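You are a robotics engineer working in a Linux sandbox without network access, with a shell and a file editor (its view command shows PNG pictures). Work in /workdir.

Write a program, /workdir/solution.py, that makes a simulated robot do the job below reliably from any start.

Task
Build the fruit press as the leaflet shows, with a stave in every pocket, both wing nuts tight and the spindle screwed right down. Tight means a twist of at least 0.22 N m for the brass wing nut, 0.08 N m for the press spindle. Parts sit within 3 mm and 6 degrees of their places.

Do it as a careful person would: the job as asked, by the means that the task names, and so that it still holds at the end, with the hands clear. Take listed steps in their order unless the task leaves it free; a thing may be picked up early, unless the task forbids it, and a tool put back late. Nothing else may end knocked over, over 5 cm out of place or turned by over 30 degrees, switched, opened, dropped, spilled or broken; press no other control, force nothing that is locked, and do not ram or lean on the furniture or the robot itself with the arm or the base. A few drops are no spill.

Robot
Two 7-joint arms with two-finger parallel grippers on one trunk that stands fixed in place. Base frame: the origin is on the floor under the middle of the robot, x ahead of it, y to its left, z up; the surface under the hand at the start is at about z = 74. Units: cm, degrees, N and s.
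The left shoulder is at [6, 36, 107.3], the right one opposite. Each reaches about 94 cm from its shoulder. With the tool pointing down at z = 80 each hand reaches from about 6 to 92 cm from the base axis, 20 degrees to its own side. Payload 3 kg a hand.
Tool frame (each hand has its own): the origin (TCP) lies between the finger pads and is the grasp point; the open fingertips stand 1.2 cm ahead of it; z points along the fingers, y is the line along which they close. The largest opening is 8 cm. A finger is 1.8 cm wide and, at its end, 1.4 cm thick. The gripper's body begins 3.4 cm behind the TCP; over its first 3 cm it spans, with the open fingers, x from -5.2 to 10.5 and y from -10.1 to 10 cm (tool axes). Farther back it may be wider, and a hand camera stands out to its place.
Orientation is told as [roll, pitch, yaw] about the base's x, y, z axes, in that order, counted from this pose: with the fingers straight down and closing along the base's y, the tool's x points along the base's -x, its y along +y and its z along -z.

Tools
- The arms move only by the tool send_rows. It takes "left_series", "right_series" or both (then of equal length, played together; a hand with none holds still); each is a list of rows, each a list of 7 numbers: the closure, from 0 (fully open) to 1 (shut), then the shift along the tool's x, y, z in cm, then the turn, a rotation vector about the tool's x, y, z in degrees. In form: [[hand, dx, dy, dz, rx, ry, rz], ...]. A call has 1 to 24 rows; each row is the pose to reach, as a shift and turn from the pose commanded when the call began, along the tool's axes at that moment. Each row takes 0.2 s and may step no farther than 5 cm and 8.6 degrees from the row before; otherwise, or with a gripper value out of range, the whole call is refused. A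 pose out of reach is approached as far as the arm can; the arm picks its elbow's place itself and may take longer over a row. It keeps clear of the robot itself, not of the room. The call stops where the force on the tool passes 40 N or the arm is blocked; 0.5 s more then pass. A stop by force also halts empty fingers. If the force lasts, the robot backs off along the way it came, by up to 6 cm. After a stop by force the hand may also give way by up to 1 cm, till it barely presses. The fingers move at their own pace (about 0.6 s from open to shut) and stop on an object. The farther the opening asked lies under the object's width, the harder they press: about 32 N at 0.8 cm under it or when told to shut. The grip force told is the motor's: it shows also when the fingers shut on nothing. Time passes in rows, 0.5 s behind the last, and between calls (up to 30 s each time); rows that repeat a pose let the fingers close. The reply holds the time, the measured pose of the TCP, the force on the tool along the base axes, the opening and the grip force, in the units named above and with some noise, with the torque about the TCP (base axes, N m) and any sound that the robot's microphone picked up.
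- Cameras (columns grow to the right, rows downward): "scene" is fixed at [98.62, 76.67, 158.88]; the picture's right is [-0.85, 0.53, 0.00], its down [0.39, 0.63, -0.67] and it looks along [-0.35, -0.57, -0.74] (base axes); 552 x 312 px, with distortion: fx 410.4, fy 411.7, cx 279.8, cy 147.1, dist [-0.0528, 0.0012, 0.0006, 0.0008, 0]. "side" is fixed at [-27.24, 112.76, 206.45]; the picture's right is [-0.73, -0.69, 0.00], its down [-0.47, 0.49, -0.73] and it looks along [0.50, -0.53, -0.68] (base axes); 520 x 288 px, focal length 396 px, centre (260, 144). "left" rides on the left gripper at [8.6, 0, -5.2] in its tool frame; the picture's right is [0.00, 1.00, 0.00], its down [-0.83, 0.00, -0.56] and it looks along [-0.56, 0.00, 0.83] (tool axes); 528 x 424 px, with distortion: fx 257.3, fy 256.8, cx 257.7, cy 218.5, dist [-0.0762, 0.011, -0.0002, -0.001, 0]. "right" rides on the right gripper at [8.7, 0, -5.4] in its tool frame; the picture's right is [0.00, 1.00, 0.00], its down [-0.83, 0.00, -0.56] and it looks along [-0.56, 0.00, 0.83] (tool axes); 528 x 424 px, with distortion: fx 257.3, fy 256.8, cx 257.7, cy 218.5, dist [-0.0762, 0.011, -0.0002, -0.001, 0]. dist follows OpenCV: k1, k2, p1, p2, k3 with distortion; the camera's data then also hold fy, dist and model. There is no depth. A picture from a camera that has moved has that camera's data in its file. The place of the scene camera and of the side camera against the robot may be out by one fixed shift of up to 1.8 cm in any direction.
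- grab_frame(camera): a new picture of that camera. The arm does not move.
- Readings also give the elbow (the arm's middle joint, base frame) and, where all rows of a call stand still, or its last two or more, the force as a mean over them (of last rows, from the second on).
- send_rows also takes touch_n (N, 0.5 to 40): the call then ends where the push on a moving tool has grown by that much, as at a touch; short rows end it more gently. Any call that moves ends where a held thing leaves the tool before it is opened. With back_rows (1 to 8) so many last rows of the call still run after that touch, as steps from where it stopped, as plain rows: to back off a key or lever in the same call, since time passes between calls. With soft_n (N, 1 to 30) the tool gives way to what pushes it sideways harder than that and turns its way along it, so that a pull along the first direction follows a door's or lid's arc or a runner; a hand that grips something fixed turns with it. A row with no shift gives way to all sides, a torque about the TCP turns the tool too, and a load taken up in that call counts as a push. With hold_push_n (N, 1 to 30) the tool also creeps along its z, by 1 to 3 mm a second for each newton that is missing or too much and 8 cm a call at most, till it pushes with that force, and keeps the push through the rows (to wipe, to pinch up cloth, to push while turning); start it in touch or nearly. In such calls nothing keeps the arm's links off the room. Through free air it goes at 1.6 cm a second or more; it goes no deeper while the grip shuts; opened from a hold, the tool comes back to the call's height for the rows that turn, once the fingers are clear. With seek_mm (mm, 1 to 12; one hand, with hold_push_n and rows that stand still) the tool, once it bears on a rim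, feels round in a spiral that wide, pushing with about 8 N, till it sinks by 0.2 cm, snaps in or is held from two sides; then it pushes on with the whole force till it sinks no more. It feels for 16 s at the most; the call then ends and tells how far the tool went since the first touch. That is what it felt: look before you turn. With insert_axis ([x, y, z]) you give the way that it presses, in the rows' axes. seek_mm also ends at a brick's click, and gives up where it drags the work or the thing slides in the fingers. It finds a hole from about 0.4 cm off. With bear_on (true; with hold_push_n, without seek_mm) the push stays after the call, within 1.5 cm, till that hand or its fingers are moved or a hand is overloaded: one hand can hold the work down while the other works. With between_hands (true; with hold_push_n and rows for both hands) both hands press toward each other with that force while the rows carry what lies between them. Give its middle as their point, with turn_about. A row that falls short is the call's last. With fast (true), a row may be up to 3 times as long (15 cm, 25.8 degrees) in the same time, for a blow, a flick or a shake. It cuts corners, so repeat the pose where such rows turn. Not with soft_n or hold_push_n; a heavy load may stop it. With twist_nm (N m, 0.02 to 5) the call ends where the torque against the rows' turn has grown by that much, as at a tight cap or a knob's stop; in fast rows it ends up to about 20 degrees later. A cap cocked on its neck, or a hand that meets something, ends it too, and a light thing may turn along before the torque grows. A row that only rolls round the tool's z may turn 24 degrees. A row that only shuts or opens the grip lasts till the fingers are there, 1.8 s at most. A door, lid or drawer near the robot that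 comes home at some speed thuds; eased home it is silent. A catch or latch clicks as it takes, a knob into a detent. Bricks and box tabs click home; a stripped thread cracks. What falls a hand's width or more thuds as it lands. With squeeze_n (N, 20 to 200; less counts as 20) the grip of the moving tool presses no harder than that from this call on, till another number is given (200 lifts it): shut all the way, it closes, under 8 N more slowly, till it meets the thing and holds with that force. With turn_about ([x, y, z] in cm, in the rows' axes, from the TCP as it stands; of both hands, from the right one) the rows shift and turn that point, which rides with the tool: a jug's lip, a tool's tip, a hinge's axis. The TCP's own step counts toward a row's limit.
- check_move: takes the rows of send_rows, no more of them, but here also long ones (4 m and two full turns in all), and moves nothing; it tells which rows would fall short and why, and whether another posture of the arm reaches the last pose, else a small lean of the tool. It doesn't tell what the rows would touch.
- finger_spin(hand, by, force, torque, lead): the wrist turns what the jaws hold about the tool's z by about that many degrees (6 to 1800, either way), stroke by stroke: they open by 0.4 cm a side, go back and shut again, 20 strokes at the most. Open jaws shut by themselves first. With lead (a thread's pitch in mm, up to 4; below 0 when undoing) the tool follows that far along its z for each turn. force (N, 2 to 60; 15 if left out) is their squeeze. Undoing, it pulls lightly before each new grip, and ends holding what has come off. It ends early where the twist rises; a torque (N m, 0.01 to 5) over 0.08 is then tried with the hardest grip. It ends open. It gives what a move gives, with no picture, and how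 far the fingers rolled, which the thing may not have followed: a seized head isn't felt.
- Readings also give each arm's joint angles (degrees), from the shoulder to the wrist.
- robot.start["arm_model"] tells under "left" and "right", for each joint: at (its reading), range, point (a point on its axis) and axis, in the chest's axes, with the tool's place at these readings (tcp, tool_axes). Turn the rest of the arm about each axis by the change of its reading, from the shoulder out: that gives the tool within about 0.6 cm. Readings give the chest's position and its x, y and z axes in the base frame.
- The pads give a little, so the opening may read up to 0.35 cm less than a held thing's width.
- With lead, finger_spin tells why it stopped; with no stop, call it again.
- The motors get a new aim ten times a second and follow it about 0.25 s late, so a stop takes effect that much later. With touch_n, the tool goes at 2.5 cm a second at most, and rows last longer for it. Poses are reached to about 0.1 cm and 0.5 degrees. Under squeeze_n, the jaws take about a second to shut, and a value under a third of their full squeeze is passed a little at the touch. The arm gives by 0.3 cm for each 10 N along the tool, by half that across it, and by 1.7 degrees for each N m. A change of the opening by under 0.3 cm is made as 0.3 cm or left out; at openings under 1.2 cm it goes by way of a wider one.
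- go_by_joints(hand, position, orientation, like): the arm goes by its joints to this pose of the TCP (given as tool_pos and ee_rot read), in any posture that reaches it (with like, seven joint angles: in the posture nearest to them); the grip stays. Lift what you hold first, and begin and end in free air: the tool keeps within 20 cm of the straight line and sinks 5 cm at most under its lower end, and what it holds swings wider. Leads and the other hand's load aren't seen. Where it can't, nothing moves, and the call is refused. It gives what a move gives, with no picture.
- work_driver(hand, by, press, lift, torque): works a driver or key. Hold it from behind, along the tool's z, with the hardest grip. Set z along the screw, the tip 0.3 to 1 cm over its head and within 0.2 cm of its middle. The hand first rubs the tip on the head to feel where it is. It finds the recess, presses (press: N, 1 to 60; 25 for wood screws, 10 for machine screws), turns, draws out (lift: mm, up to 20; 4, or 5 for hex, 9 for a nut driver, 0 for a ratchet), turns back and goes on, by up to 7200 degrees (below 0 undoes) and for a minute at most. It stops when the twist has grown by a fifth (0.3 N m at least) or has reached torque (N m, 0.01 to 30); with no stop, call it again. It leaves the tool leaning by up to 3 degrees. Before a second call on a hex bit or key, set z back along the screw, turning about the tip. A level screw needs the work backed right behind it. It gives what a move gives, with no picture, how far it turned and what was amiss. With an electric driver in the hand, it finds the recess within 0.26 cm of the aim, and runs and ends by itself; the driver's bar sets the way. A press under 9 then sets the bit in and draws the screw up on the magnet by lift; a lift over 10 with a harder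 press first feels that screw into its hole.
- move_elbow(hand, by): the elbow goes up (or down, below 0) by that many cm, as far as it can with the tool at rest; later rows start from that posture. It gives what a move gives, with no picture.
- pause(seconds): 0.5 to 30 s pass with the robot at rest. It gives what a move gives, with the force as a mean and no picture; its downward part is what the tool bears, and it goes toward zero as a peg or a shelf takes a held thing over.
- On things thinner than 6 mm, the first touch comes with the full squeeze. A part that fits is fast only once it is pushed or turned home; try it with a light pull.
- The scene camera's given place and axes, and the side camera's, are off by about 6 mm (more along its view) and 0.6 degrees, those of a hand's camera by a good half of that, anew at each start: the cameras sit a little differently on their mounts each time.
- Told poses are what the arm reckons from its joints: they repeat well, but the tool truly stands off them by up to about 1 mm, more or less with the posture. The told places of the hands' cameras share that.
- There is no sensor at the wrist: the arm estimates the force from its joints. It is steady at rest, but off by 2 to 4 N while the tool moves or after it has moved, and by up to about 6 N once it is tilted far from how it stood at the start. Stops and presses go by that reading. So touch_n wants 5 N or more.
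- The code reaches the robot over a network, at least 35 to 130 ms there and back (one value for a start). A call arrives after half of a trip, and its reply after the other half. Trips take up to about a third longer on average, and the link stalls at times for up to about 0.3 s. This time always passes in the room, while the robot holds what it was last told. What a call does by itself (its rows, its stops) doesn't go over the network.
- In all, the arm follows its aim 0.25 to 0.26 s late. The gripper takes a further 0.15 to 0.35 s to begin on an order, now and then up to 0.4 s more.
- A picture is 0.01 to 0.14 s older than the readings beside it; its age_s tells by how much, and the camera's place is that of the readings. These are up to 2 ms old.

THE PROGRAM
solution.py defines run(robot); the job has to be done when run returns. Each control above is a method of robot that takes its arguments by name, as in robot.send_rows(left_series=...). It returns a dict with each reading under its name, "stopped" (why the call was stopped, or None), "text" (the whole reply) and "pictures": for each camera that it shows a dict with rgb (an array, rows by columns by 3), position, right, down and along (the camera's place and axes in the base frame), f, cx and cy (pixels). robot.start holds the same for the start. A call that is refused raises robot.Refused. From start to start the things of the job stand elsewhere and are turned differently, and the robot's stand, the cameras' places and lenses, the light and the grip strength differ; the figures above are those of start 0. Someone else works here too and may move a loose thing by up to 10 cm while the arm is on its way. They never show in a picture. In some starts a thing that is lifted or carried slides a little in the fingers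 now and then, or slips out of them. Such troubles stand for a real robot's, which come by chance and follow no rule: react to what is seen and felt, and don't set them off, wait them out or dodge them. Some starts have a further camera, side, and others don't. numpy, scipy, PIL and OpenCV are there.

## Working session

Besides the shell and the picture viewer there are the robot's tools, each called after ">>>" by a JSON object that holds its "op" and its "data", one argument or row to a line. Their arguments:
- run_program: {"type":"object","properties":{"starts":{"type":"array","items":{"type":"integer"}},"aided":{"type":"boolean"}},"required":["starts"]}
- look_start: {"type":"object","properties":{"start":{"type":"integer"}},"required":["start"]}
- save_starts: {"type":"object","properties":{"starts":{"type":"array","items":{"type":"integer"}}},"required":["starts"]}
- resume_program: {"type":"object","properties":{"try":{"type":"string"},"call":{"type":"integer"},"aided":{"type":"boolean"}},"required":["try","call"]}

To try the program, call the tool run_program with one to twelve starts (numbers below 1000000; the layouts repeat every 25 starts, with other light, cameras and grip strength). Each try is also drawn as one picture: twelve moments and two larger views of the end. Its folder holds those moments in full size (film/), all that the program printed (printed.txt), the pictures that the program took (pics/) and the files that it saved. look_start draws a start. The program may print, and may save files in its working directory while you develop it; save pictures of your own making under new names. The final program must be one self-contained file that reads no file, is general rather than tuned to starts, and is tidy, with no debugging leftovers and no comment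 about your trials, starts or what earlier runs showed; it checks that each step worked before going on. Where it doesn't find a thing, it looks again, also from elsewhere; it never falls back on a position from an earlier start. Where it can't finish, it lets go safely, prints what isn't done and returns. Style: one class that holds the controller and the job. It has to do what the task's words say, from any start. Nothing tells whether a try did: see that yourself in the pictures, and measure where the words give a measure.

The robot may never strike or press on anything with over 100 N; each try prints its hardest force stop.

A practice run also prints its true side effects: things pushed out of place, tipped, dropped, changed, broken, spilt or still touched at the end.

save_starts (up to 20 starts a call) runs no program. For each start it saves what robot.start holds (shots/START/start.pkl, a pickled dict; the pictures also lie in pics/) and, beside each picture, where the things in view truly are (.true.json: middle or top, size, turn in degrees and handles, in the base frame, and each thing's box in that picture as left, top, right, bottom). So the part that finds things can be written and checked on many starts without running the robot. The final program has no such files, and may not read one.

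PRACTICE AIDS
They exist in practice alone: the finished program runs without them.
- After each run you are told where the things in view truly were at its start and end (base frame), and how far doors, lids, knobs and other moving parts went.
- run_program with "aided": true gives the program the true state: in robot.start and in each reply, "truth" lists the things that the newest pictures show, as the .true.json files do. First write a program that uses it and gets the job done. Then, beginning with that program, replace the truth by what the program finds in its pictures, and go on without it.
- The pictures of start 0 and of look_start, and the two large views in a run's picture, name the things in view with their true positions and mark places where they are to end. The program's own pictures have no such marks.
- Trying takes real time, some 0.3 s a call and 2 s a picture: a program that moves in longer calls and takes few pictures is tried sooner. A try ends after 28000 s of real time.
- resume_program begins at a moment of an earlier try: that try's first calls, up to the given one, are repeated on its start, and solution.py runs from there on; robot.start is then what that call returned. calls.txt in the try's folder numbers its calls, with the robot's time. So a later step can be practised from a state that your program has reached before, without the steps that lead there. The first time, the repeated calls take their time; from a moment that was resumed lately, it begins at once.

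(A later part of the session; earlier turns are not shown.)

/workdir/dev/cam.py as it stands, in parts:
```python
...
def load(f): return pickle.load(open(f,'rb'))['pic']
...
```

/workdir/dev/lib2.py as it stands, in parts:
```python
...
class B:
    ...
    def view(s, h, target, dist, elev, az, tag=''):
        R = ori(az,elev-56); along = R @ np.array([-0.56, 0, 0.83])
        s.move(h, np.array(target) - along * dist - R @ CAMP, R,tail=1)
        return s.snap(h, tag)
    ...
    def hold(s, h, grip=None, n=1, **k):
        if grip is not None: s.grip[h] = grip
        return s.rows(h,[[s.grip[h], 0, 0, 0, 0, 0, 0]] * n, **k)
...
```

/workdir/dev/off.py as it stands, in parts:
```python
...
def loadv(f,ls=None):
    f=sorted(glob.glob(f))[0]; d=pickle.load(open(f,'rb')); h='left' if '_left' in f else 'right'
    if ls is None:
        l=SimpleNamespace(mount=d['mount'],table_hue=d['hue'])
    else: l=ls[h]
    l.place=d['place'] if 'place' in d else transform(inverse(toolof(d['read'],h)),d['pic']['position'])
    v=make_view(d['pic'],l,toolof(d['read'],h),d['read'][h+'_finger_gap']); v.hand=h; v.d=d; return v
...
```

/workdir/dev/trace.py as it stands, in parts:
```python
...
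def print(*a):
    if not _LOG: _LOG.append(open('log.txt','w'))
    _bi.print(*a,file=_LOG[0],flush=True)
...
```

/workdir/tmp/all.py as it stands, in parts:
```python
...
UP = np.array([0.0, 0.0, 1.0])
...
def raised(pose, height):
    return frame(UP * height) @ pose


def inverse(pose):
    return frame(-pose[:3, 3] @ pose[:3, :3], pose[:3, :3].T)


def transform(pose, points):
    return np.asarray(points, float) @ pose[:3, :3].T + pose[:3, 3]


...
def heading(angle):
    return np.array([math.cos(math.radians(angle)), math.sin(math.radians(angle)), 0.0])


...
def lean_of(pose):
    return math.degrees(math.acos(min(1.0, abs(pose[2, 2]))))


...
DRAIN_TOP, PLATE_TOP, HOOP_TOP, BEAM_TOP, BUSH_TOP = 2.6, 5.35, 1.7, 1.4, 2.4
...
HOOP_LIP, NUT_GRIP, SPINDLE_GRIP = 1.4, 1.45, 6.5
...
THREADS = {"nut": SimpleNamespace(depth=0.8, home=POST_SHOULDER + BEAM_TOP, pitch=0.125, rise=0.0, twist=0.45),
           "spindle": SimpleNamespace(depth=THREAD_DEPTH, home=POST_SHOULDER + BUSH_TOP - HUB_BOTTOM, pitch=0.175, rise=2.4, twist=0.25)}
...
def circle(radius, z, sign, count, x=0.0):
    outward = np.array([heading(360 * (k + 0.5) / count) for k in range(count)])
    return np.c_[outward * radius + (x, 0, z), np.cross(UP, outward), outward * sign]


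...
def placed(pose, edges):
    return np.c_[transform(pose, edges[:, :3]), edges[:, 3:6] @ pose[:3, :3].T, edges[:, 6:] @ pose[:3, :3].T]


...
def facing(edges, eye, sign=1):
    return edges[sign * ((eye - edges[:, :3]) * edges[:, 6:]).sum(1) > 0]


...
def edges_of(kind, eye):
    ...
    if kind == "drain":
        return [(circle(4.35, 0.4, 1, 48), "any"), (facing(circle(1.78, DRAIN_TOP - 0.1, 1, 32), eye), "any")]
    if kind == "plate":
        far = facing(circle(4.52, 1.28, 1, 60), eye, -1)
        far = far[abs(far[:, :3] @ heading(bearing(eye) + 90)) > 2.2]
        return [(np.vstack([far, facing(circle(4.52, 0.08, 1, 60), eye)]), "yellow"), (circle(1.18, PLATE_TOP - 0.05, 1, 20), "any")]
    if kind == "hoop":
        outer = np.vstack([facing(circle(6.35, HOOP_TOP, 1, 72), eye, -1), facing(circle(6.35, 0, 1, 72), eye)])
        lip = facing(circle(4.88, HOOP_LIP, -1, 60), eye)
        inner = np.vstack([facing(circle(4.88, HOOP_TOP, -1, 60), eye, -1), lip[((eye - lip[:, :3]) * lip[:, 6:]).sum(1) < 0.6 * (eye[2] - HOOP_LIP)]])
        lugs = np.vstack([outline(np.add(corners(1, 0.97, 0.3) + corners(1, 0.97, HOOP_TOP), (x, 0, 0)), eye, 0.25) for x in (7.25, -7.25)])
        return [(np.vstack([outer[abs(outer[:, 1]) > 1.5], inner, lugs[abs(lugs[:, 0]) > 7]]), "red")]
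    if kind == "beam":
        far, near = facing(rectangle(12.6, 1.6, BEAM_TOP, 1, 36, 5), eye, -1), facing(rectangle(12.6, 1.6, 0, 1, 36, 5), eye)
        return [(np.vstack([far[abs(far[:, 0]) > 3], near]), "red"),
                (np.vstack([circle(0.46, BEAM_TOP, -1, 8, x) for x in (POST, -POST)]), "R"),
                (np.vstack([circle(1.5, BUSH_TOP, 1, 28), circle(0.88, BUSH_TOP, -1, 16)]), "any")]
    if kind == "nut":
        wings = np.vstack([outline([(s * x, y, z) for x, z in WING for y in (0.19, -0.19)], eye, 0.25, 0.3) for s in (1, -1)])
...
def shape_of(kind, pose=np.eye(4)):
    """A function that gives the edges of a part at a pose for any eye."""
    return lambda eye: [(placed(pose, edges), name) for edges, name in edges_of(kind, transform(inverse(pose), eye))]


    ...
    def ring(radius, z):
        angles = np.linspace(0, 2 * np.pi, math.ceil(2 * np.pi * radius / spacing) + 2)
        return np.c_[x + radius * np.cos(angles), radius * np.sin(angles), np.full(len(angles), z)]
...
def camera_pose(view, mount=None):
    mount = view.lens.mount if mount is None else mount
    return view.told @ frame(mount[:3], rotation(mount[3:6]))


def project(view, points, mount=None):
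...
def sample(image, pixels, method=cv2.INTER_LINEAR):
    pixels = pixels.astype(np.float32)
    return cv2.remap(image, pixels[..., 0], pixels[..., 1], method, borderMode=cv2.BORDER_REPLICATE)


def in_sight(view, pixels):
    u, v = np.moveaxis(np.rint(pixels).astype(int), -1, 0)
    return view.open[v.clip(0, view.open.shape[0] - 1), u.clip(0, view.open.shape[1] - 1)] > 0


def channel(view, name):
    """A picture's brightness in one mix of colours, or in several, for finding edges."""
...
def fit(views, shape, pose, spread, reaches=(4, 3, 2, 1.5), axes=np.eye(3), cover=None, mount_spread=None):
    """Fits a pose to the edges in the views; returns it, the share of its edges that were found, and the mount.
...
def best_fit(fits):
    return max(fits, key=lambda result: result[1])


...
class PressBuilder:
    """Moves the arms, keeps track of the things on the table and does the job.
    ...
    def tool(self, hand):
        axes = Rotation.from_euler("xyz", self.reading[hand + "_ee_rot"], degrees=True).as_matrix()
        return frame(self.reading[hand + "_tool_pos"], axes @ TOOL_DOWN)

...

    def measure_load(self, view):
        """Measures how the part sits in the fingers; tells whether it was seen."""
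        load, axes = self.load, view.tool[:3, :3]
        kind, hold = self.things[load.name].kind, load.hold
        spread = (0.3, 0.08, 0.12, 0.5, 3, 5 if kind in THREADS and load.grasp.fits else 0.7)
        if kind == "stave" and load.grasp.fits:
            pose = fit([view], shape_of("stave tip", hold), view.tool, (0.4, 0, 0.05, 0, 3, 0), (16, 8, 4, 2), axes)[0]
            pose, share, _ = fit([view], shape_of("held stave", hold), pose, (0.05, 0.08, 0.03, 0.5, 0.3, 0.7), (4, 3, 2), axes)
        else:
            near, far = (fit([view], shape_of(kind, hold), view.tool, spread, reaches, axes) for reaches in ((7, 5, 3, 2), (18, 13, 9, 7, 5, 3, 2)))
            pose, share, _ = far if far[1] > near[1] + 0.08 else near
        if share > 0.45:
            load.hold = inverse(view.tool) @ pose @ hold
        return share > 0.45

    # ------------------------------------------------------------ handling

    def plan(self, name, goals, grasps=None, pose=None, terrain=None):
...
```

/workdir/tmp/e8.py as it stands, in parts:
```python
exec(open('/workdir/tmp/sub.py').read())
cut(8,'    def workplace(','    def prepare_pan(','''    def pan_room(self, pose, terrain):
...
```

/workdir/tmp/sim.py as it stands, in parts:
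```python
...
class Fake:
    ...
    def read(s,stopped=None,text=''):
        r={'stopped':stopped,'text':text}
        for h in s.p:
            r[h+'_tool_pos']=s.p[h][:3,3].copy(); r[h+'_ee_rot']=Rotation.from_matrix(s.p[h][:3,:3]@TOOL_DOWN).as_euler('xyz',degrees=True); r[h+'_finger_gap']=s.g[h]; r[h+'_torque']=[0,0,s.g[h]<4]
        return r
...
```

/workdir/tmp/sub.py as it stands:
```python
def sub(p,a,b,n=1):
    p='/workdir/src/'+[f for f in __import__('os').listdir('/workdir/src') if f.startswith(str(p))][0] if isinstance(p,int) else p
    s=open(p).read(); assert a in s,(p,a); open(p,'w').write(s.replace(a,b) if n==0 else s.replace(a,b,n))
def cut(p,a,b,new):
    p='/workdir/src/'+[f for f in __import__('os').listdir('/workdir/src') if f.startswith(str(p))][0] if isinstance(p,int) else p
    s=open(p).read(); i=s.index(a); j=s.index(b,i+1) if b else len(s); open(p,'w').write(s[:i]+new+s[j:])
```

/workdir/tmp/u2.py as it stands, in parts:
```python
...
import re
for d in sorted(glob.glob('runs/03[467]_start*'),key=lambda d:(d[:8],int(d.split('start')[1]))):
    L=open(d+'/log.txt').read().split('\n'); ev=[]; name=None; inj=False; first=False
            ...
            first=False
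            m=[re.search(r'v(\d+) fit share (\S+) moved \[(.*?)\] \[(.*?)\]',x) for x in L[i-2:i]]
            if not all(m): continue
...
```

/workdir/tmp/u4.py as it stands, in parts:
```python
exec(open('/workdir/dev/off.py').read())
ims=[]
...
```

```bash
cd /workdir; for x in "034_start7:pan is not" "036_start21:pan is not" "036_start21:missed the spindle" "036_start19:missed the plate" "036_start15:not seen in" "034_start1:not seen in" "037_start1:missed the spindle"; do r=${x%%:*}; echo "--- $x"; grep -B5 -A7 "${x#*:}" runs/$r/log.txt | cut -c1-135 | head -13; done
```

```text
--- 034_start7:pan is not
     v13 fit share 0.96 moved [-0.06 -0.16  0.  ] [0.   0.   1.14] 
    pan True [  60.69   11.15   74.   -210.86    0.  ]
     v14 fit share 0.74 moved [0.49 0.49 0.  ] [0.   0.   0.68] [-0.05  0.09 -0.42  0.92  1.1   0.76]
     v14 fit share 0.67 moved [-0.15 -0.31  0.  ] [ 0.    0.   -0.05] [ 0.02 -0.03 -0.03 -0.03  0.91  0.61]
    pan False [  60.69   11.15   74.   -210.86    0.  ]
Trouble: the pan is not where it was seen.
     v17 fit share 0.20 moved [-0.04 -0.07  0.  ] [ 0.    0.   -0.32] 
     v17 fit share 0.76 moved [-0.4  -0.15  0.  ] [0.   0.   0.51] 
     v17 fit share 0.83 moved [-0.09 -0.15  0.  ] [ 0.    0.   -0.12] 
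    pan True [  60.27   11.6    74.   -211.61    0.  ]
     v18 fit share 0.96 moved [ 0.58 -0.41  0.  ] [0.   0.   0.64] [-0.04 -0.08  0.16 -0.22  0.57  0.4 ]
     v18 fit share 0.99 moved [-0.1  -0.03  0.  ] [0.   0.   0.01] [ 0.01 -0.01  0.09 -0.21  0.21  0.14]
    pan True [  60.74   11.15   74.   -210.96    0.  ]
--- 036_start21:pan is not
    hold [-0.3  -0.01  6.83] [ -0.35  -0.58 179.64]
     v84 fit share 0.35 moved [-0.09  0.28  0.  ] [ 0.  0. -0.] 
     v84 fit share 0.00 moved [0. 0. 0.] [0. 0. 0.] 
     v84 fit share 0.35 moved [-0.09  0.28  0.  ] [ 0.  0. -0.] 
    pan False [62.85 -3.92 74.   75.93  0.  ]
Trouble: the pan is not where it was seen.
     v87 fit share 0.89 moved [-0.32  0.04  0.  ] [0.  0.  0.1] 
    pan True [62.68 -4.38 74.   76.1   0.  ]
     v88 fit share 0.69 moved [-0.02 -0.01 -0.07] [ 0.34 -0.95  0.11] 
     v88 fit share 0.72 moved [-0.01 -0.01 -0.11] [ 1.64 -1.13  0.13] 
    hold [-0.2   0.01  6.9 ] [  1.17  -0.17 179.52]
     v88 fit share 0.96 moved [0.14 0.03 0.  ] [0.   0.   0.47] 
    pan True [62.82 -4.35 74.   76.57  0.  ]
--- 036_start21:missed the spindle
     v35 fit share 0.47 moved [-0.01  0.06 -0.02] [-0.47 -1.06 -0.94] 
     v35 fit share 0.46 moved [-0.08  0.08 -0.  ] [-2.03 -6.28 -2.82] 
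     v35 fit share 0.49 moved [ 0.05  0.04 -0.01] [-1.39 -4.47  0.83] 
     v35 fit share 0.47 moved [-0.08  0.08 -0.  ] [ -4.64 -14.39  -2.65] 
    lower left 0.01 err [-0.01  0.08] [-0.1   0.03  0.  ] c129 t218.0 r [ 58.37 -43.55  75.64  73.4   40.1 ] F[2.8, 0.8, 2.6] M[0.06, 0
Trouble: the fingers missed the spindle.
     v38 fit share 0.92 moved [-0.17  0.09  0.02] [ -4.41 -13.07  -4.  ] 
     v38 fit share 0.92 moved [-0.17  0.09  0.02] [ -4.41 -13.03  -4.  ] 
     v38 fit share 0.94 moved [-0.17  0.09  0.02] [-2.18 -4.98 -4.02] 
     v38 fit share 0.94 moved [-0.17  0.09  0.02] [-2.18 -4.98 -4.02] 
     v38 fit share 0.95 moved [-0.17  0.09  0.02] [ 0.09  3.33 -4.09] 
     v38 fit share 0.95 moved [-0.17  0.09  0.02] [ 0.1   3.34 -4.1 ] 
     v39 fit share 0.81 moved [ 0.04 -0.02  0.  ] [ -7.45 -19.2    1.67] 
--- 036_start19:missed the plate
== STATE fit_parthoop after call 443
The hoop is in place.
===== fit_part ('plate',) c 443 t 699.8 v 74
     v75 fit share 0.91 moved [0.09 0.81 0.  ] [0. 0. 0.] 
    lower left 0.00 err [0.03 0.01] [ 0.    0.14 -0.1 ] c449 t712.5 l [ 74.12  45.07  78.9  -45.1    0.14] F[0.5, -0.4, 0.1] M[-0.05, -
Trouble: the fingers missed the plate.
     v78 fit share 0.97 moved [-0.07  0.07  0.  ] [0. 0. 0.] 
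     v79 fit share 0.92 moved [-0.01 -0.02  0.  ] [0. 0. 0.] 
    lower left 0.00 err [-0.03 -0.03] [-0.09  0.05  0.3 ] c467 t738.7 l [ 79.48  53.08  78.9  -29.7    0.1 ] F[0.1, -0.4, -0.2] M[-0.04
  took plate cost 1.8 at [79.51 53.11 74.    0.    0.  ] c470 t742.5 l [ 79.49  53.12  81.4  -30.1    0.1 ] F[0.2, -0.6, -2.2] M[-0.11,
     v80 fit share 0.90 moved [ 0.01 -0.04  0.06] [1.55 0.39 0.01] 
     v80 fit share 0.90 moved [ 0.01 -0.05  0.06] [1.55 0.38 0.01] 
    hold [ 0.07 -0.01  4.86] [ -0.28   1.59 -30.  ]
--- 036_start15:not seen in
    lower left 0.04 err [ 0.   -0.03] [ 0.05 -0.09 -0.24] c654 t1114.1 r [ 61.69 -17.53  81.06 -15.43   1.8 ] F[-2.6, -0.5, -0.2] M[0.1
  took spindle cost 1.0 at [  61.54  -17.35   74.52 -195.19    1.82] c657 t1118.4 r [ 61.72 -17.46  83.54 -15.43   1.8 ] F[-3.3, 0.1, -
     v89 fit share 0.35 moved [0.05 0.16 0.05] [ 0.36 -1.34 -0.17] 
     v89 fit share 0.40 moved [ 0.16 -0.01 -0.05] [1.49 0.04 6.46] 
    hold [0.01 0.   6.54] [  0.12  -0.13 179.76]
Trouble: the spindle is not seen in the fingers.
     v90 fit share 0.61 moved [0.11 0.11 0.09] [-0.31  0.6   2.3 ] 
     v90 fit share 0.46 moved [ 0.03 -0.15 -0.21] [0.68 1.12 6.33] 
    hold [ 0.09 -0.02  6.45] [ -0.89  -0.39 177.46]
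     v90 fit share 0.90 moved [ 0.05 -0.    0.  ] [0.  0.  0.4] 
    pan True [  63.76    6.71   74.   -220.83    0.  ]
    lower left 0.57 err [0.12 0.02] [ 0.18 -0.01 -0.21] c668 t1138.7 r [  63.76    6.63   93.22 -140.6     0.71] F[2.8, 1.2, -2.3] M[0.
    roll 250 -> -112 c669 t1142.7 r [ 63.95   6.65  93.04 -30.29   0.78] F[4.8, 3.1, 4.5] M[-0.07, -0.11, 0.07] gap 2.34
--- 034_start1:not seen in
    pan True [ 64.91  10.98  74.   -41.33   0.  ]
    lower left 1.70 err [0.06 0.06] [ 0.25 -0.23  0.09] c220 t369.6 l [  60.14   13.18   87.29 -116.21    2.71] F[0.3, 0.1, 1.7] M[0.19
     v51 fit share 0.45 moved [-0.09 -0.07 -0.08] [ 0.36 -0.09  0.09] 
     v51 fit share 0.45 moved [-0.2  -0.35  0.03] [ 2.71 -1.02  0.08] 
    hold [-0.15  0.01  8.9 ] [   3.73    0.16 -179.93]
Trouble: the stave 1 is not seen in the fingers.
     v52 fit share 0.40 moved [-0.08 -0.03 -0.04] [ 0.14 -0.04  0.16] 
     v52 fit share 0.51 moved [-0.19 -0.34  0.04] [ 2.66 -0.96  0.09] 
    hold [-0.1  -0.07  8.83] [  0.68  -0.66 179.96]
     v52 fit share 0.96 moved [ 0.01 -0.03  0.  ] [0.   0.   0.02] 
    pan True [ 64.92  10.95  74.   -41.31   0.  ]
    lower left 0.21 err [ 0.02 -0.08] [ 0.13 -0.04 -0.05] c232 t383.7 l [  60.31   13.34   85.74 -116.4     0.5 ] F[-3.4, 1.0, 3.6] M[0
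== STATE fit_partstave1 after call 234
--- 037_start1:missed the spindle
     v47 fit share 0.77 moved [-0.02 -0.01 -0.03] [ 1.62 -4.97 -0.7 ] 
     v47 fit share 0.74 moved [-0.02 -0.02 -0.02] [ 1.58 -4.77 -0.58] 
     v47 fit share 0.76 moved [-0.02 -0.01 -0.02] [  3.31 -13.25  -0.63] 
     v47 fit share 0.72 moved [-0.01 -0.01 -0.03] [  3.13 -12.27  -0.23] 
    lower left 0.07 err [ 0.04 -0.02] [ 0.45 -0.23  0.02] c194 t329.2 r [  70.85  -24.04   75.7  -259.15   39.6 ] F[2.0, -2.1, 1.9] M[0
Trouble: the fingers missed the spindle.
     v50 fit share 0.85 moved [-0.18  0.16  0.01] [-1.41  4.25  0.98] 
     v50 fit share 0.85 moved [-0.18  0.16  0.01] [-1.41  4.23  0.98] 
     v50 fit share 0.86 moved [-0.18  0.16  0.02] [ 1.81 -3.38  0.92] 
     v50 fit share 0.87 moved [-0.18  0.16  0.02] [ 1.8  -3.43  0.93] 
     v50 fit share 0.87 moved [-0.18  0.16  0.02] [  4.96 -10.91   0.89] 
     v50 fit share 0.87 moved [-0.18  0.16  0.02] [  4.96 -10.92   0.89] 
     v51 fit share 0.76 moved [ 0.02 -0.09 -0.  ] [0.03 1.17 0.04] 
```

```bash
cd /workdir; cat > tmp/u5.py <<'E'
exec(open('/workdir/dev/off.py').read())
# index of first in-hand views after a take
import re
out=[]
for d in sorted(glob.glob('runs/03[467]_start*')):
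    L=open(d+'/log.txt').read().split('\n'); first=False
    for i,l in enumerate(L):
        if l.startswith('  took'): name=l[7:l.index(' cost')]; first=True
        if l.startswith('    hold') and first:
            first=False; n=int(re.search(r'v(\d+) fit',L[i-1])[1]); f=glob.glob(f'{d}/v{n:03d}*')[0]
            lo=next((x for x in L[i:i+8] if 'lower left' in x),'')
            out.append((f,name,lo[15:20]))
pickle.dump(out,open('tmp/held.pkl','wb')); print(len(out))
# hoop: radius of the inner silhouette
R=[]
for f,name,lo in out:
    if name!='hoop': continue
    v=loadv(f); L=v.d['load']; pose=v.tool@L.hold; eye=transform(inverse(pose),camera_pose(v)[:3,3])
    outer=lambda e:[(placed(L.hold,np.vstack([circle(6.35,HOOP_TOP,1,72)])[[k for k in range(72) if abs(math.sin((k+.5)*5*math.pi/180))>.25]]),'red')]
    p,s,_=fit([v],outer,v.tool,(0.3,0.08,0.12,0.5,.5,0.01),(10,7,5,3,2),v.tool[:3,:3]); pose=p@L.hold;eye=transform(inverse(pose),camera_pose(v)[:3,3])
    row=[]
    for a in (60,90,120,180,0):
        rs=np.arange(4.5,7,.01); P=np.outer(rs,heading(a)); px=project(v,transform(pose,P)); ok=in_sight(v,px)
        if not ok[:150].all(): row.append(np.nan); continue
        g=gaussian_filter1d(sample(channel(v,'red'),px[None])[0],3,order=1); row.append(rs[g.argmax()])
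    print(f[5:16],eye.round(1),round(s,2),np.round(row,2),'lip would be at',np.round([np.linalg.norm((eye+(4.88*heading(a)+UP*1.4-eye)*eye[2]/(eye[2]-1.4))[:2]) for a in (60,90,120,180,0)],2))
E
python3 tmp/u5.py | head -24
```

```text
605
034_start1/ [-0.9 -0.1  6.7] 0.86 [6.19 6.19  nan  nan 6.19] lip would be at [6.3  6.19 6.06 5.93 6.4 ]
034_start10 [ 0.9 -0.1  6.7] 1.0 [ nan 6.18 6.19 6.18  nan] lip would be at [6.09 6.22 6.33 6.42 5.94]
034_start12 [-16.3  -0.1   6.7] 0.0 [ nan  nan  nan 5.71  nan] lip would be at [ 9.12  7.53  5.5   1.87 10.47]
034_start2/ [-15.5   0.3   6.3] 0.0 [nan nan nan 5.9 nan] lip would be at [ 9.25  7.6   5.5   1.86 10.68]
034_start3/ [-1.2  0.1  7. ] 1.0 [6.18 6.1   nan  nan 6.18] lip would be at [6.23 6.08 5.93 5.8  6.41]
034_start4/ [-1.7  0.3  7.4] 1.0 [6.17 5.97  nan  nan 6.19] lip would be at [6.18 5.97 5.77 5.61 6.42]
034_start5/ [1.2 0.1 7. ] 0.96 [ nan 5.07 6.19 6.19  nan] lip would be at [5.93 6.08 6.23 6.39 5.8 ]
034_start8/ [0.9 0.1 6.8] 0.9 [ nan 6.18 6.19 6.17  nan] lip would be at [6.01 6.12 6.25 6.39 5.92]
034_start9/ [-0.7  0.4  7.1] 0.96 [6.13 6.03  nan  nan 6.17] lip would be at [6.1  6.   5.92 5.9  6.26]
036_start13 [-1.4  0.3  6.8] 1.0 [6.18 6.08  nan  nan 6.2 ] lip would be at [6.29 6.09 5.91 5.79 6.52]
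036_start14 [-1.4 -0.3  6.9] 0.91 [6.17 6.18  nan  nan 6.18] lip would be at [6.37 6.21 6.03 5.78 6.47]
036_start15 [1.5 0.5 6.8] 0.91 [ nan 6.05 6.19 6.21  nan] lip would be at [5.85 6.03 6.25 6.56 5.76]
036_start16 [1.5 0.1 6.7] 1.0 [ nan 6.17 6.19 6.17  nan] lip would be at [5.96 6.15 6.34 6.55 5.78]
036_start17 [-2.   0.2  5. ] 0.74 [6.19  nan  nan  nan 6.11] lip would be at [7.14 6.75 6.35 5.98 7.55]
036_start19 [ 1.3 -0.2  7.3] 1.0 [ nan 6.1  6.18 6.18  nan] lip would be at [5.92 6.08 6.22 6.33 5.73]
036_start20 [-1.5 -0.1  6.7] 0.86 [5.19 6.16  nan  nan 6.17] lip would be at [6.38 6.2  6.   5.79 6.55]
036_start21 [-0.6 -0.1  6.8] 1.0 [6.17 6.18  nan  nan 6.17] lip would be at [6.25 6.17 6.09 5.99 6.31]
036_start22 [-0.8  0.2  6.1] 0.89 [6.18 6.17  nan  nan 6.17] lip would be at [6.41 6.28 6.16 6.08 6.57]
036_start23 [-1.4 -0.3  6.5] 1.0 [6.17 6.17  nan  nan 6.18] lip would be at [6.49 6.32 6.12 5.85 6.6 ]
036_start24 [ 1.1 -0.3  7.1] 1.0 [ nan 6.19 5.23 6.2   nan] lip would be at [6.01 6.16 6.28 6.36 5.82]
037_start10 [ 0.9 -0.1  6.7] 0.95 [ nan 6.19 6.19 6.17  nan] lip would be at [6.09 6.22 6.33 6.42 5.95]
037_start11 [-0.   0.3  9.2] 1.0 [5.77 5.77 5.78  nan 5.76] lip would be at [5.71 5.71 5.71 5.75 5.75]
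037_start12 [-16.4  -0.    6.8] 0.0 [ nan  nan  nan 5.77  nan] lip would be at [ 9.1   7.51  5.48  1.87 10.45]
```

```bash
cd /workdir; cat tmp/sub.py; python3 - <<'E'
exec(open('/workdir/tmp/sub.py').read())
sub(2,'''        lip = facing(circle(4.88, HOOP_LIP, -1, 60), eye)
        inner = np.vstack([facing(circle(4.88, HOOP_TOP, -1, 60), eye, -1), lip[((eye - lip[:, :3]) * lip[:, 6:]).sum(1) < 0.6 * (eye[2] - HOOP_LIP)]])
''','''        lip, mouth = circle(4.88, HOOP_LIP, -1, 60), circle(6.18, 0, -1, 60)
        slopes = [((eye - ring[:, :3]) * ring[:, 6:]).sum(1) / (eye[2] - ring[:, 2]) for ring in (lip, mouth)]
        inner = np.vstack([facing(circle(4.88, HOOP_TOP, -1, 60), eye, -1), facing(np.where((slopes[0] < slopes[1])[:, None], lip, mouth), eye)])
''')
E
cat > tmp/u6.py <<'E'
exec(open('/workdir/dev/off.py').read())
H=pickle.load(open('tmp/held.pkl','rb')); kinds=sys.argv[1].split(','); E=[]
import copy
TN={'hoop':'hoop','plate':'pressure','drain':'drain','stave':'stave'}; MID={'hoop':.85,'plate':2.675,'drain':1.3,'stave':4.5}
b=PressBuilder.__new__(PressBuilder); _f=fit; S=[]
def fit(*a,**k):
    r=_f(*a,**k); S.append(round(r[1],2)); return r
for f,name,lo in H:
    kind=name.split()[0]
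    if kind not in kinds: continue
    v=loadv(f); b.load=v.d['load']; b.things=v.d['things']; h0=b.load.hold.copy(); S.clear(); ok=b.measure_load(v)
    p=v.tool@b.load.hold; mid=transform(p,UP*MID[kind])
    T=[t for t in v.d['truth'] if TN[kind] in t['name']]
    if not T: continue
    T=min(T,key=lambda t:np.linalg.norm(np.array(t['centre'])-mid)); tilt=min(T['tilt'],180-T['tilt'])
    e=mid-T['centre']; e0=transform(v.tool@h0,UP*MID[kind])-T['centre']; E.append((np.hypot(*e[:2]),abs(e[2]),abs(lean_of(p)-tilt),np.hypot(*e0[:2]),abs(e0[2]),abs(lean_of(v.tool@h0)-tilt)))
    if len(sys.argv)>2 or not ok or E[-1][0]>.2 or E[-1][1]>.25 or E[-1][2]>2: print(f[5:-4],name,b.load.grasp.fits,ok,'err',e.round(2),'nominal',e0.round(2),'lean',round(lean_of(p),1),tilt,S,lo)
print(len(E),np.mean(E,0))
E
python3 tmp/u6.py hoop,plate,drain | cut -c1-170
```

```text
def sub(p,a,b,n=1):
    p='/workdir/src/'+[f for f in __import__('os').listdir('/workdir/src') if f.startswith(str(p))][0] if isinstance(p,int) else p
    s=open(p).read(); assert a in s,(p,a); open(p,'w').write(s.replace(a,b) if n==0 else s.replace(a,b,n))
def cut(p,a,b,new):
    p='/workdir/src/'+[f for f in __import__('os').listdir('/workdir/src') if f.startswith(str(p))][0] if isinstance(p,int) else p
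    s=open(p).read(); i=s.index(a); j=s.index(b,i+1) if b else len(s); open(p,'w').write(s[:i]+new+s[j:])Traceback (most recent call last):
  File "/workdir/tmp/u6.py", line 17, in <module>
    if len(sys.argv)>2 or not ok or E[-1][0]>.2 or E[-1][1]>.25 or E[-1][2]>2: print(f[5:-4],name,b.load.grasp.fits,ok,'err',e.round(2),'nominal',e0.round(2),'lean',round(lean_of(p),1),tilt,S,lo)
                                                                                                  ^^^^^^^^^^^^
AttributeError: 'types.SimpleNamespace' object has no attribute 'grasp'
```

```bash
cd /workdir; python3 tmp/u6.py stave | cut -c1-170
```

```text
Traceback (most recent call last):
  File "/workdir/tmp/u6.py", line 11, in <module>
    v=loadv(f); b.load=v.d['load']; b.things=v.d['things']; h0=b.load.hold.copy(); S.clear(); ok=b.measure_load(v)
                                                                                                 ~~~~~~~~~~~~~~^^^
  File "/workdir/tmp/all.py", line 1211, in measure_load
    if kind == "stave" and load.grasp.fits:
                           ^^^^^^^^^^
AttributeError: 'types.SimpleNamespace' object has no attribute 'grasp'
```

```bash
cd /workdir; sed -i 's/h0=b.load.hold.copy();/h0=b.load.hold.copy(); b.load.grasp=getattr(b.load,"grasp",SimpleNamespace(fits=kind!="spindle" or abs(h0[2,2])>.9));/' tmp/u6.py; (python3 tmp/u6.py hoop,plate,drain > tmp/o1.txt &  python3 tmp/u6.py stave > tmp/o2.txt; wait); cut -c1-170 tmp/o1.txt tmp/o2.txt
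```

```text
034_start4/v041_left drain True True err [0.08 0.12 0.6 ] nominal [-0.01 -0.02  0.6 ] lean 5.0 0 [0.7, 0.67] 0.90 
036_start16/v032_left drain True True err [ 0.   -0.07  0.29] nominal [-0.02 -0.14  0.29] lean 3.3 0 [0.62, 0.67] 0.56 
036_start17/v071_right hoop True True err [ 0.23  0.05 -0.01] nominal [-0.02 -0.01 -0.06] lean 1.2 0 [0.81, 0.73] 0.28 
036_start22/v072_left plate True True err [-0.03  0.01 -0.02] nominal [-0.05  0.03 -0.03] lean 2.2 0 [0.73, 0.73] 0.36 
036_start23/v086_right hoop True True err [ 0.2   0.07 -0.04] nominal [-0.09 -0.03 -0.03] lean 1.4 0 [0.87, 0.9] 0.64 
037_start10/v044_left drain True True err [ 0.02 -0.01  0.04] nominal [-0.01 -0.03  0.04] lean 2.6 0 [0.64, 0.7] 0.34 
91 [0.069 0.064 0.947 0.068 0.058 0.267]
036_start13/v062_left stave 7 True True err [-0.18  0.07  0.32] nominal [-0.05  0.09  0.37] lean 0.6 1 [1.0, 0.94] 2.15 
036_start16/v056_left stave 12 True True err [ 0.1  -0.01  0.3 ] nominal [ 0.05 -0.02  0.31] lean 0.5 0 [1.0, 0.96] 0.58 
036_start24/v062_left stave 11 True True err [-0.21  0.06  0.24] nominal [-0.16 -0.    0.31] lean 0.5 0 [1.0, 1.0] 0.56 
037_start10/v087_left stave 12 False True err [-0.14 -0.11  0.19] nominal [ 0.11 -0.01  0.03] lean 3.7 0 [0.89, 0.86] -0.05
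037_start4/v067_left stave 6 True True err [-0.7  -0.1  -0.57] nominal [-1.13 -0.18 -0.58] lean 1.9 17 [1.0, 0.92] 0.72 
037_start4/v079_left stave 12 True True err [-0.13 -0.05  0.32] nominal [-0.04 -0.07  0.33] lean 0.6 0 [1.0, 0.96] 2.22 
037_start5/v067_left stave 7 True True err [-0.2   0.35  1.01] nominal [-0.06  0.06  1.06] lean 1.6 0 [1.0, 0.98] 2.87 
037_start5/v074_left stave 10 True True err [0.38 0.14 0.81] nominal [0.05 0.   0.83] lean 1.9 0 [1.0, 0.96] 2.68 
037_start7/v046_left stave 1 True True err [0.01 0.08 0.28] nominal [-0.03  0.03  0.29] lean 0.6 0 [1.0, 0.94] 0.54 
037_start7/v097_left stave 11 False True err [-0.16  0.11  0.22] nominal [-0.04  0.12  0.06] lean 3.8 1 [0.62, 0.71] -0.06
037_start7/v106_left stave 12 False True err [-0.02  0.03  0.11] nominal [-0.08  0.02  0.03] lean 2.4 0 [0.91, 0.94] -0.01
037_start9/v139_left stave 12 False True err [-0.23  0.05  0.19] nominal [ 0.03  0.07 -0.04] lean 4.5 0 [0.97, 0.97] -0.03
381 [0.07  0.049 0.422 0.083 0.048 0.319]
```

```bash
cd /workdir; python3 - <<'E'
exec(open('/workdir/tmp/sub.py').read())
cut(6,'    def measure_load(self, view):',None,'''    def measure_load(self, view):
        """Measures how the part sits in the fingers, where it may have slid or swung; tells whether it was seen."""
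        load, axes = self.load, view.tool[:3, :3]
        kind, hold = self.things[load.name].kind, load.hold
        if kind == "stave" and load.grasp.fits:
            pose = fit([view], shape_of("stave tip", hold), view.tool, (0.4, 0, 0.05, 0, 3, 0), (16, 8, 4, 2), axes)[0]
            pose, share, _ = fit([view], shape_of("held stave", hold), pose, (0.05, 0.08, 0.03, 0.5, 0.3, 0.7), (4, 3, 2), axes)
        else:
            turn, shape = 5 if kind in THREADS and load.grasp.fits else 0.7, shape_of(kind, hold)
            steady = fit([view], shape, view.tool, (0.15, 0.05, 0.08, 0.2, 0.4, turn), (7, 5, 3, 2), axes)
            slid = best_fit(fit([view], shape, raised(view.tool, -drop), (0.3, 0.08, 0.3, 0.5, 3, turn), (18, 13, 9, 7, 5, 3, 2)[first:], axes)
                            for drop in (0, 0.5, 1.0) for first in (0, 3))
            pose, share, _ = slid if slid[1] > steady[1] + 0.1 else steady
        if share > 0.45:
            load.hold = inverse(view.tool) @ pose @ hold
        return share > 0.45
''')
E
sed -i 's/    if kind not in kinds: continue/    if kind not in kinds: continue\n    if kind=="stave" and "S" in kinds and getattr(getattr(pickle.load(open(f,"rb"))["load"],"grasp",0),"fits",1): continue/' tmp/u6.py
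(python3 tmp/u6.py hoop,plate,drain > tmp/o1.txt &  python3 tmp/u6.py stave,S 1 > tmp/o2.txt; wait); cut -c1-190 tmp/o1.txt tmp/o2.txt; python3 tmp/u6.py hoop 1 | awk '{print}' | cut -c1-170 | tail -12
```

```text
91 [0.065 0.054 0.678 0.068 0.058 0.267]
037_start10/v087_left stave 12 False True err [-0.13 -0.1   0.1 ] nominal [ 0.11 -0.01  0.03] lean 0.6 0 [0.94, 0.89, 0.91, 0.82, 0.82, 0.76, 0.78] -0.05
037_start11/v089_left stave 12 False True err [ 0.12  0.1  -0.05] nominal [ 0.06  0.24 -0.06] lean 0.4 0 [0.94, 0.97, 0.97, 0.94, 0.94, 0.83, 0.92] -0.02
037_start12/v083_left stave 12 False True err [-0.08  0.   -0.01] nominal [0.02 0.04 0.09] lean 0.3 0 [0.86, 0.78, 0.92, 0.76, 0.82, 0.76, 0.82] 1.37 
037_start18/v081_left stave 11 False True err [-0.12 -0.09  0.07] nominal [ 0.   -0.02  0.08] lean 0.1 0 [0.94, 0.97, 0.97, 0.97, 0.85, 0.85, 0.88] -0.04
037_start18/v090_left stave 12 False True err [-0.02 -0.04 -0.05] nominal [-0.01  0.   -0.03] lean 0.3 0 [0.92, 0.88, 0.92, 0.94, 0.76, 0.8, 0.82] -0.04
037_start7/v097_left stave 11 False True err [-0.01  0.05  0.04] nominal [-0.04  0.12  0.06] lean 0.3 1 [0.69, 0.57, 0.62, 0.66, 0.7, 0.68, 0.62] -0.06
037_start7/v106_left stave 12 False True err [ 0.03  0.04 -0.02] nominal [-0.08  0.02  0.03] lean 0.2 0 [0.89, 0.94, 0.97, 0.92, 0.79, 0.67, 0.8] -0.01
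037_start9/v084_left stave 11 False True err [-0.07  0.06 -0.03] nominal [-0.04  0.06 -0.04] lean 0.4 0 [0.94, 0.94, 0.97, 0.97, 0.84, 0.85, 0.79] 2.35 
037_start9/v116_left stave 11 False True err [-0.09 -0.02 -0.04] nominal [ 0.04 -0.01 -0.04] lean 0.3 0 [1.0, 1.0, 1.0, 1.0, 0.76, 0.75, 0.8] 2.37 
037_start9/v139_left stave 12 False True err [-0.23  0.05  0.07] nominal [ 0.03  0.07 -0.04] lean 0.3 0 [0.89, 0.97, 0.97, 0.89, 0.76, 0.88, 0.82] -0.03
10 [0.112 0.049 0.359 0.084 0.05  0.325]
036_start21/v070_right hoop True True err [ 0.09 -0.07  0.08] nominal [ 0.14 -0.06  0.  ] lean 0.7 0 [0.98, 0.98, 0.97, 1.0, 0.0, 0.38, 0.11] 0.27 
036_start22/v070_right hoop True True err [-0.03 -0.07  0.03] nominal [-0.08 -0.08 -0.02] lean 0.2 0 [0.96, 0.96, 0.96, 0.96, 0.15, 0.25, 0.14] 0.28 
036_start23/v086_right hoop True True err [ 0.05  0.02 -0.04] nominal [-0.09 -0.03 -0.03] lean 0.4 0 [0.89, 0.92, 0.87, 0.91, 0.0, 0.26, 0.18] 0.64 
036_start24/v070_right hoop True True err [ 0.08 -0.08  0.03] nominal [-0.06 -0.08 -0.07] lean 0.5 0 [0.94, 0.94, 0.94, 0.94, 0.13, 0.17, 0.0] 0.27 
037_start10/v093_right hoop True True err [ 0.   -0.08  0.1 ] nominal [-0.08 -0.04  0.01] lean 0.6 0 [0.95, 0.95, 0.97, 0.89, 0.1, 0.29, 0.34] 0.26 
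037_start11/v095_right hoop True True err [-0.06  0.01  0.1 ] nominal [-0.08  0.05  0.03] lean 0.9 0 [0.88, 0.88, 0.9, 0.9, 0.28, 0.87, 0.08] 0.25 
037_start12/v096_right hoop True True err [-0.02  0.02 -0.06] nominal [-0.05  0.    0.03] lean 0.4 0 [1.0, 1.0, 1.0, 1.0, 0.0, 0.49, 0.53] 0.28 
037_start18/v101_right hoop True True err [ 0.03 -0.03  0.02] nominal [ 0.    0.05 -0.03] lean 0.3 0 [0.98, 0.97, 0.97, 0.98, 0.17, 0.31, 0.22] 0.21 
037_start4/v086_right hoop True True err [-0.04 -0.02  0.06] nominal [0.03 0.03 0.68] lean 3.6 5 [0.42, 0.83, 0.35, 0.84, 0.84, 0.84, 0.22] 0.93 
037_start7/v116_right hoop True True err [ 0.05 -0.03  0.08] nominal [-0.03 -0.04  0.02] lean 0.6 0 [0.97, 0.95, 0.97, 0.95, 0.14, 0.4, 0.18] 0.31 
037_start9/v145_right hoop True True err [-0.01  0.09  0.03] nominal [ 0.04  0.11 -0.03] lean 0.9 0 [0.98, 0.97, 0.95, 0.95, 0.24, 0.22, 0.17] 0.25 
27 [0.074 0.056 0.55  0.087 0.061 0.394]
```

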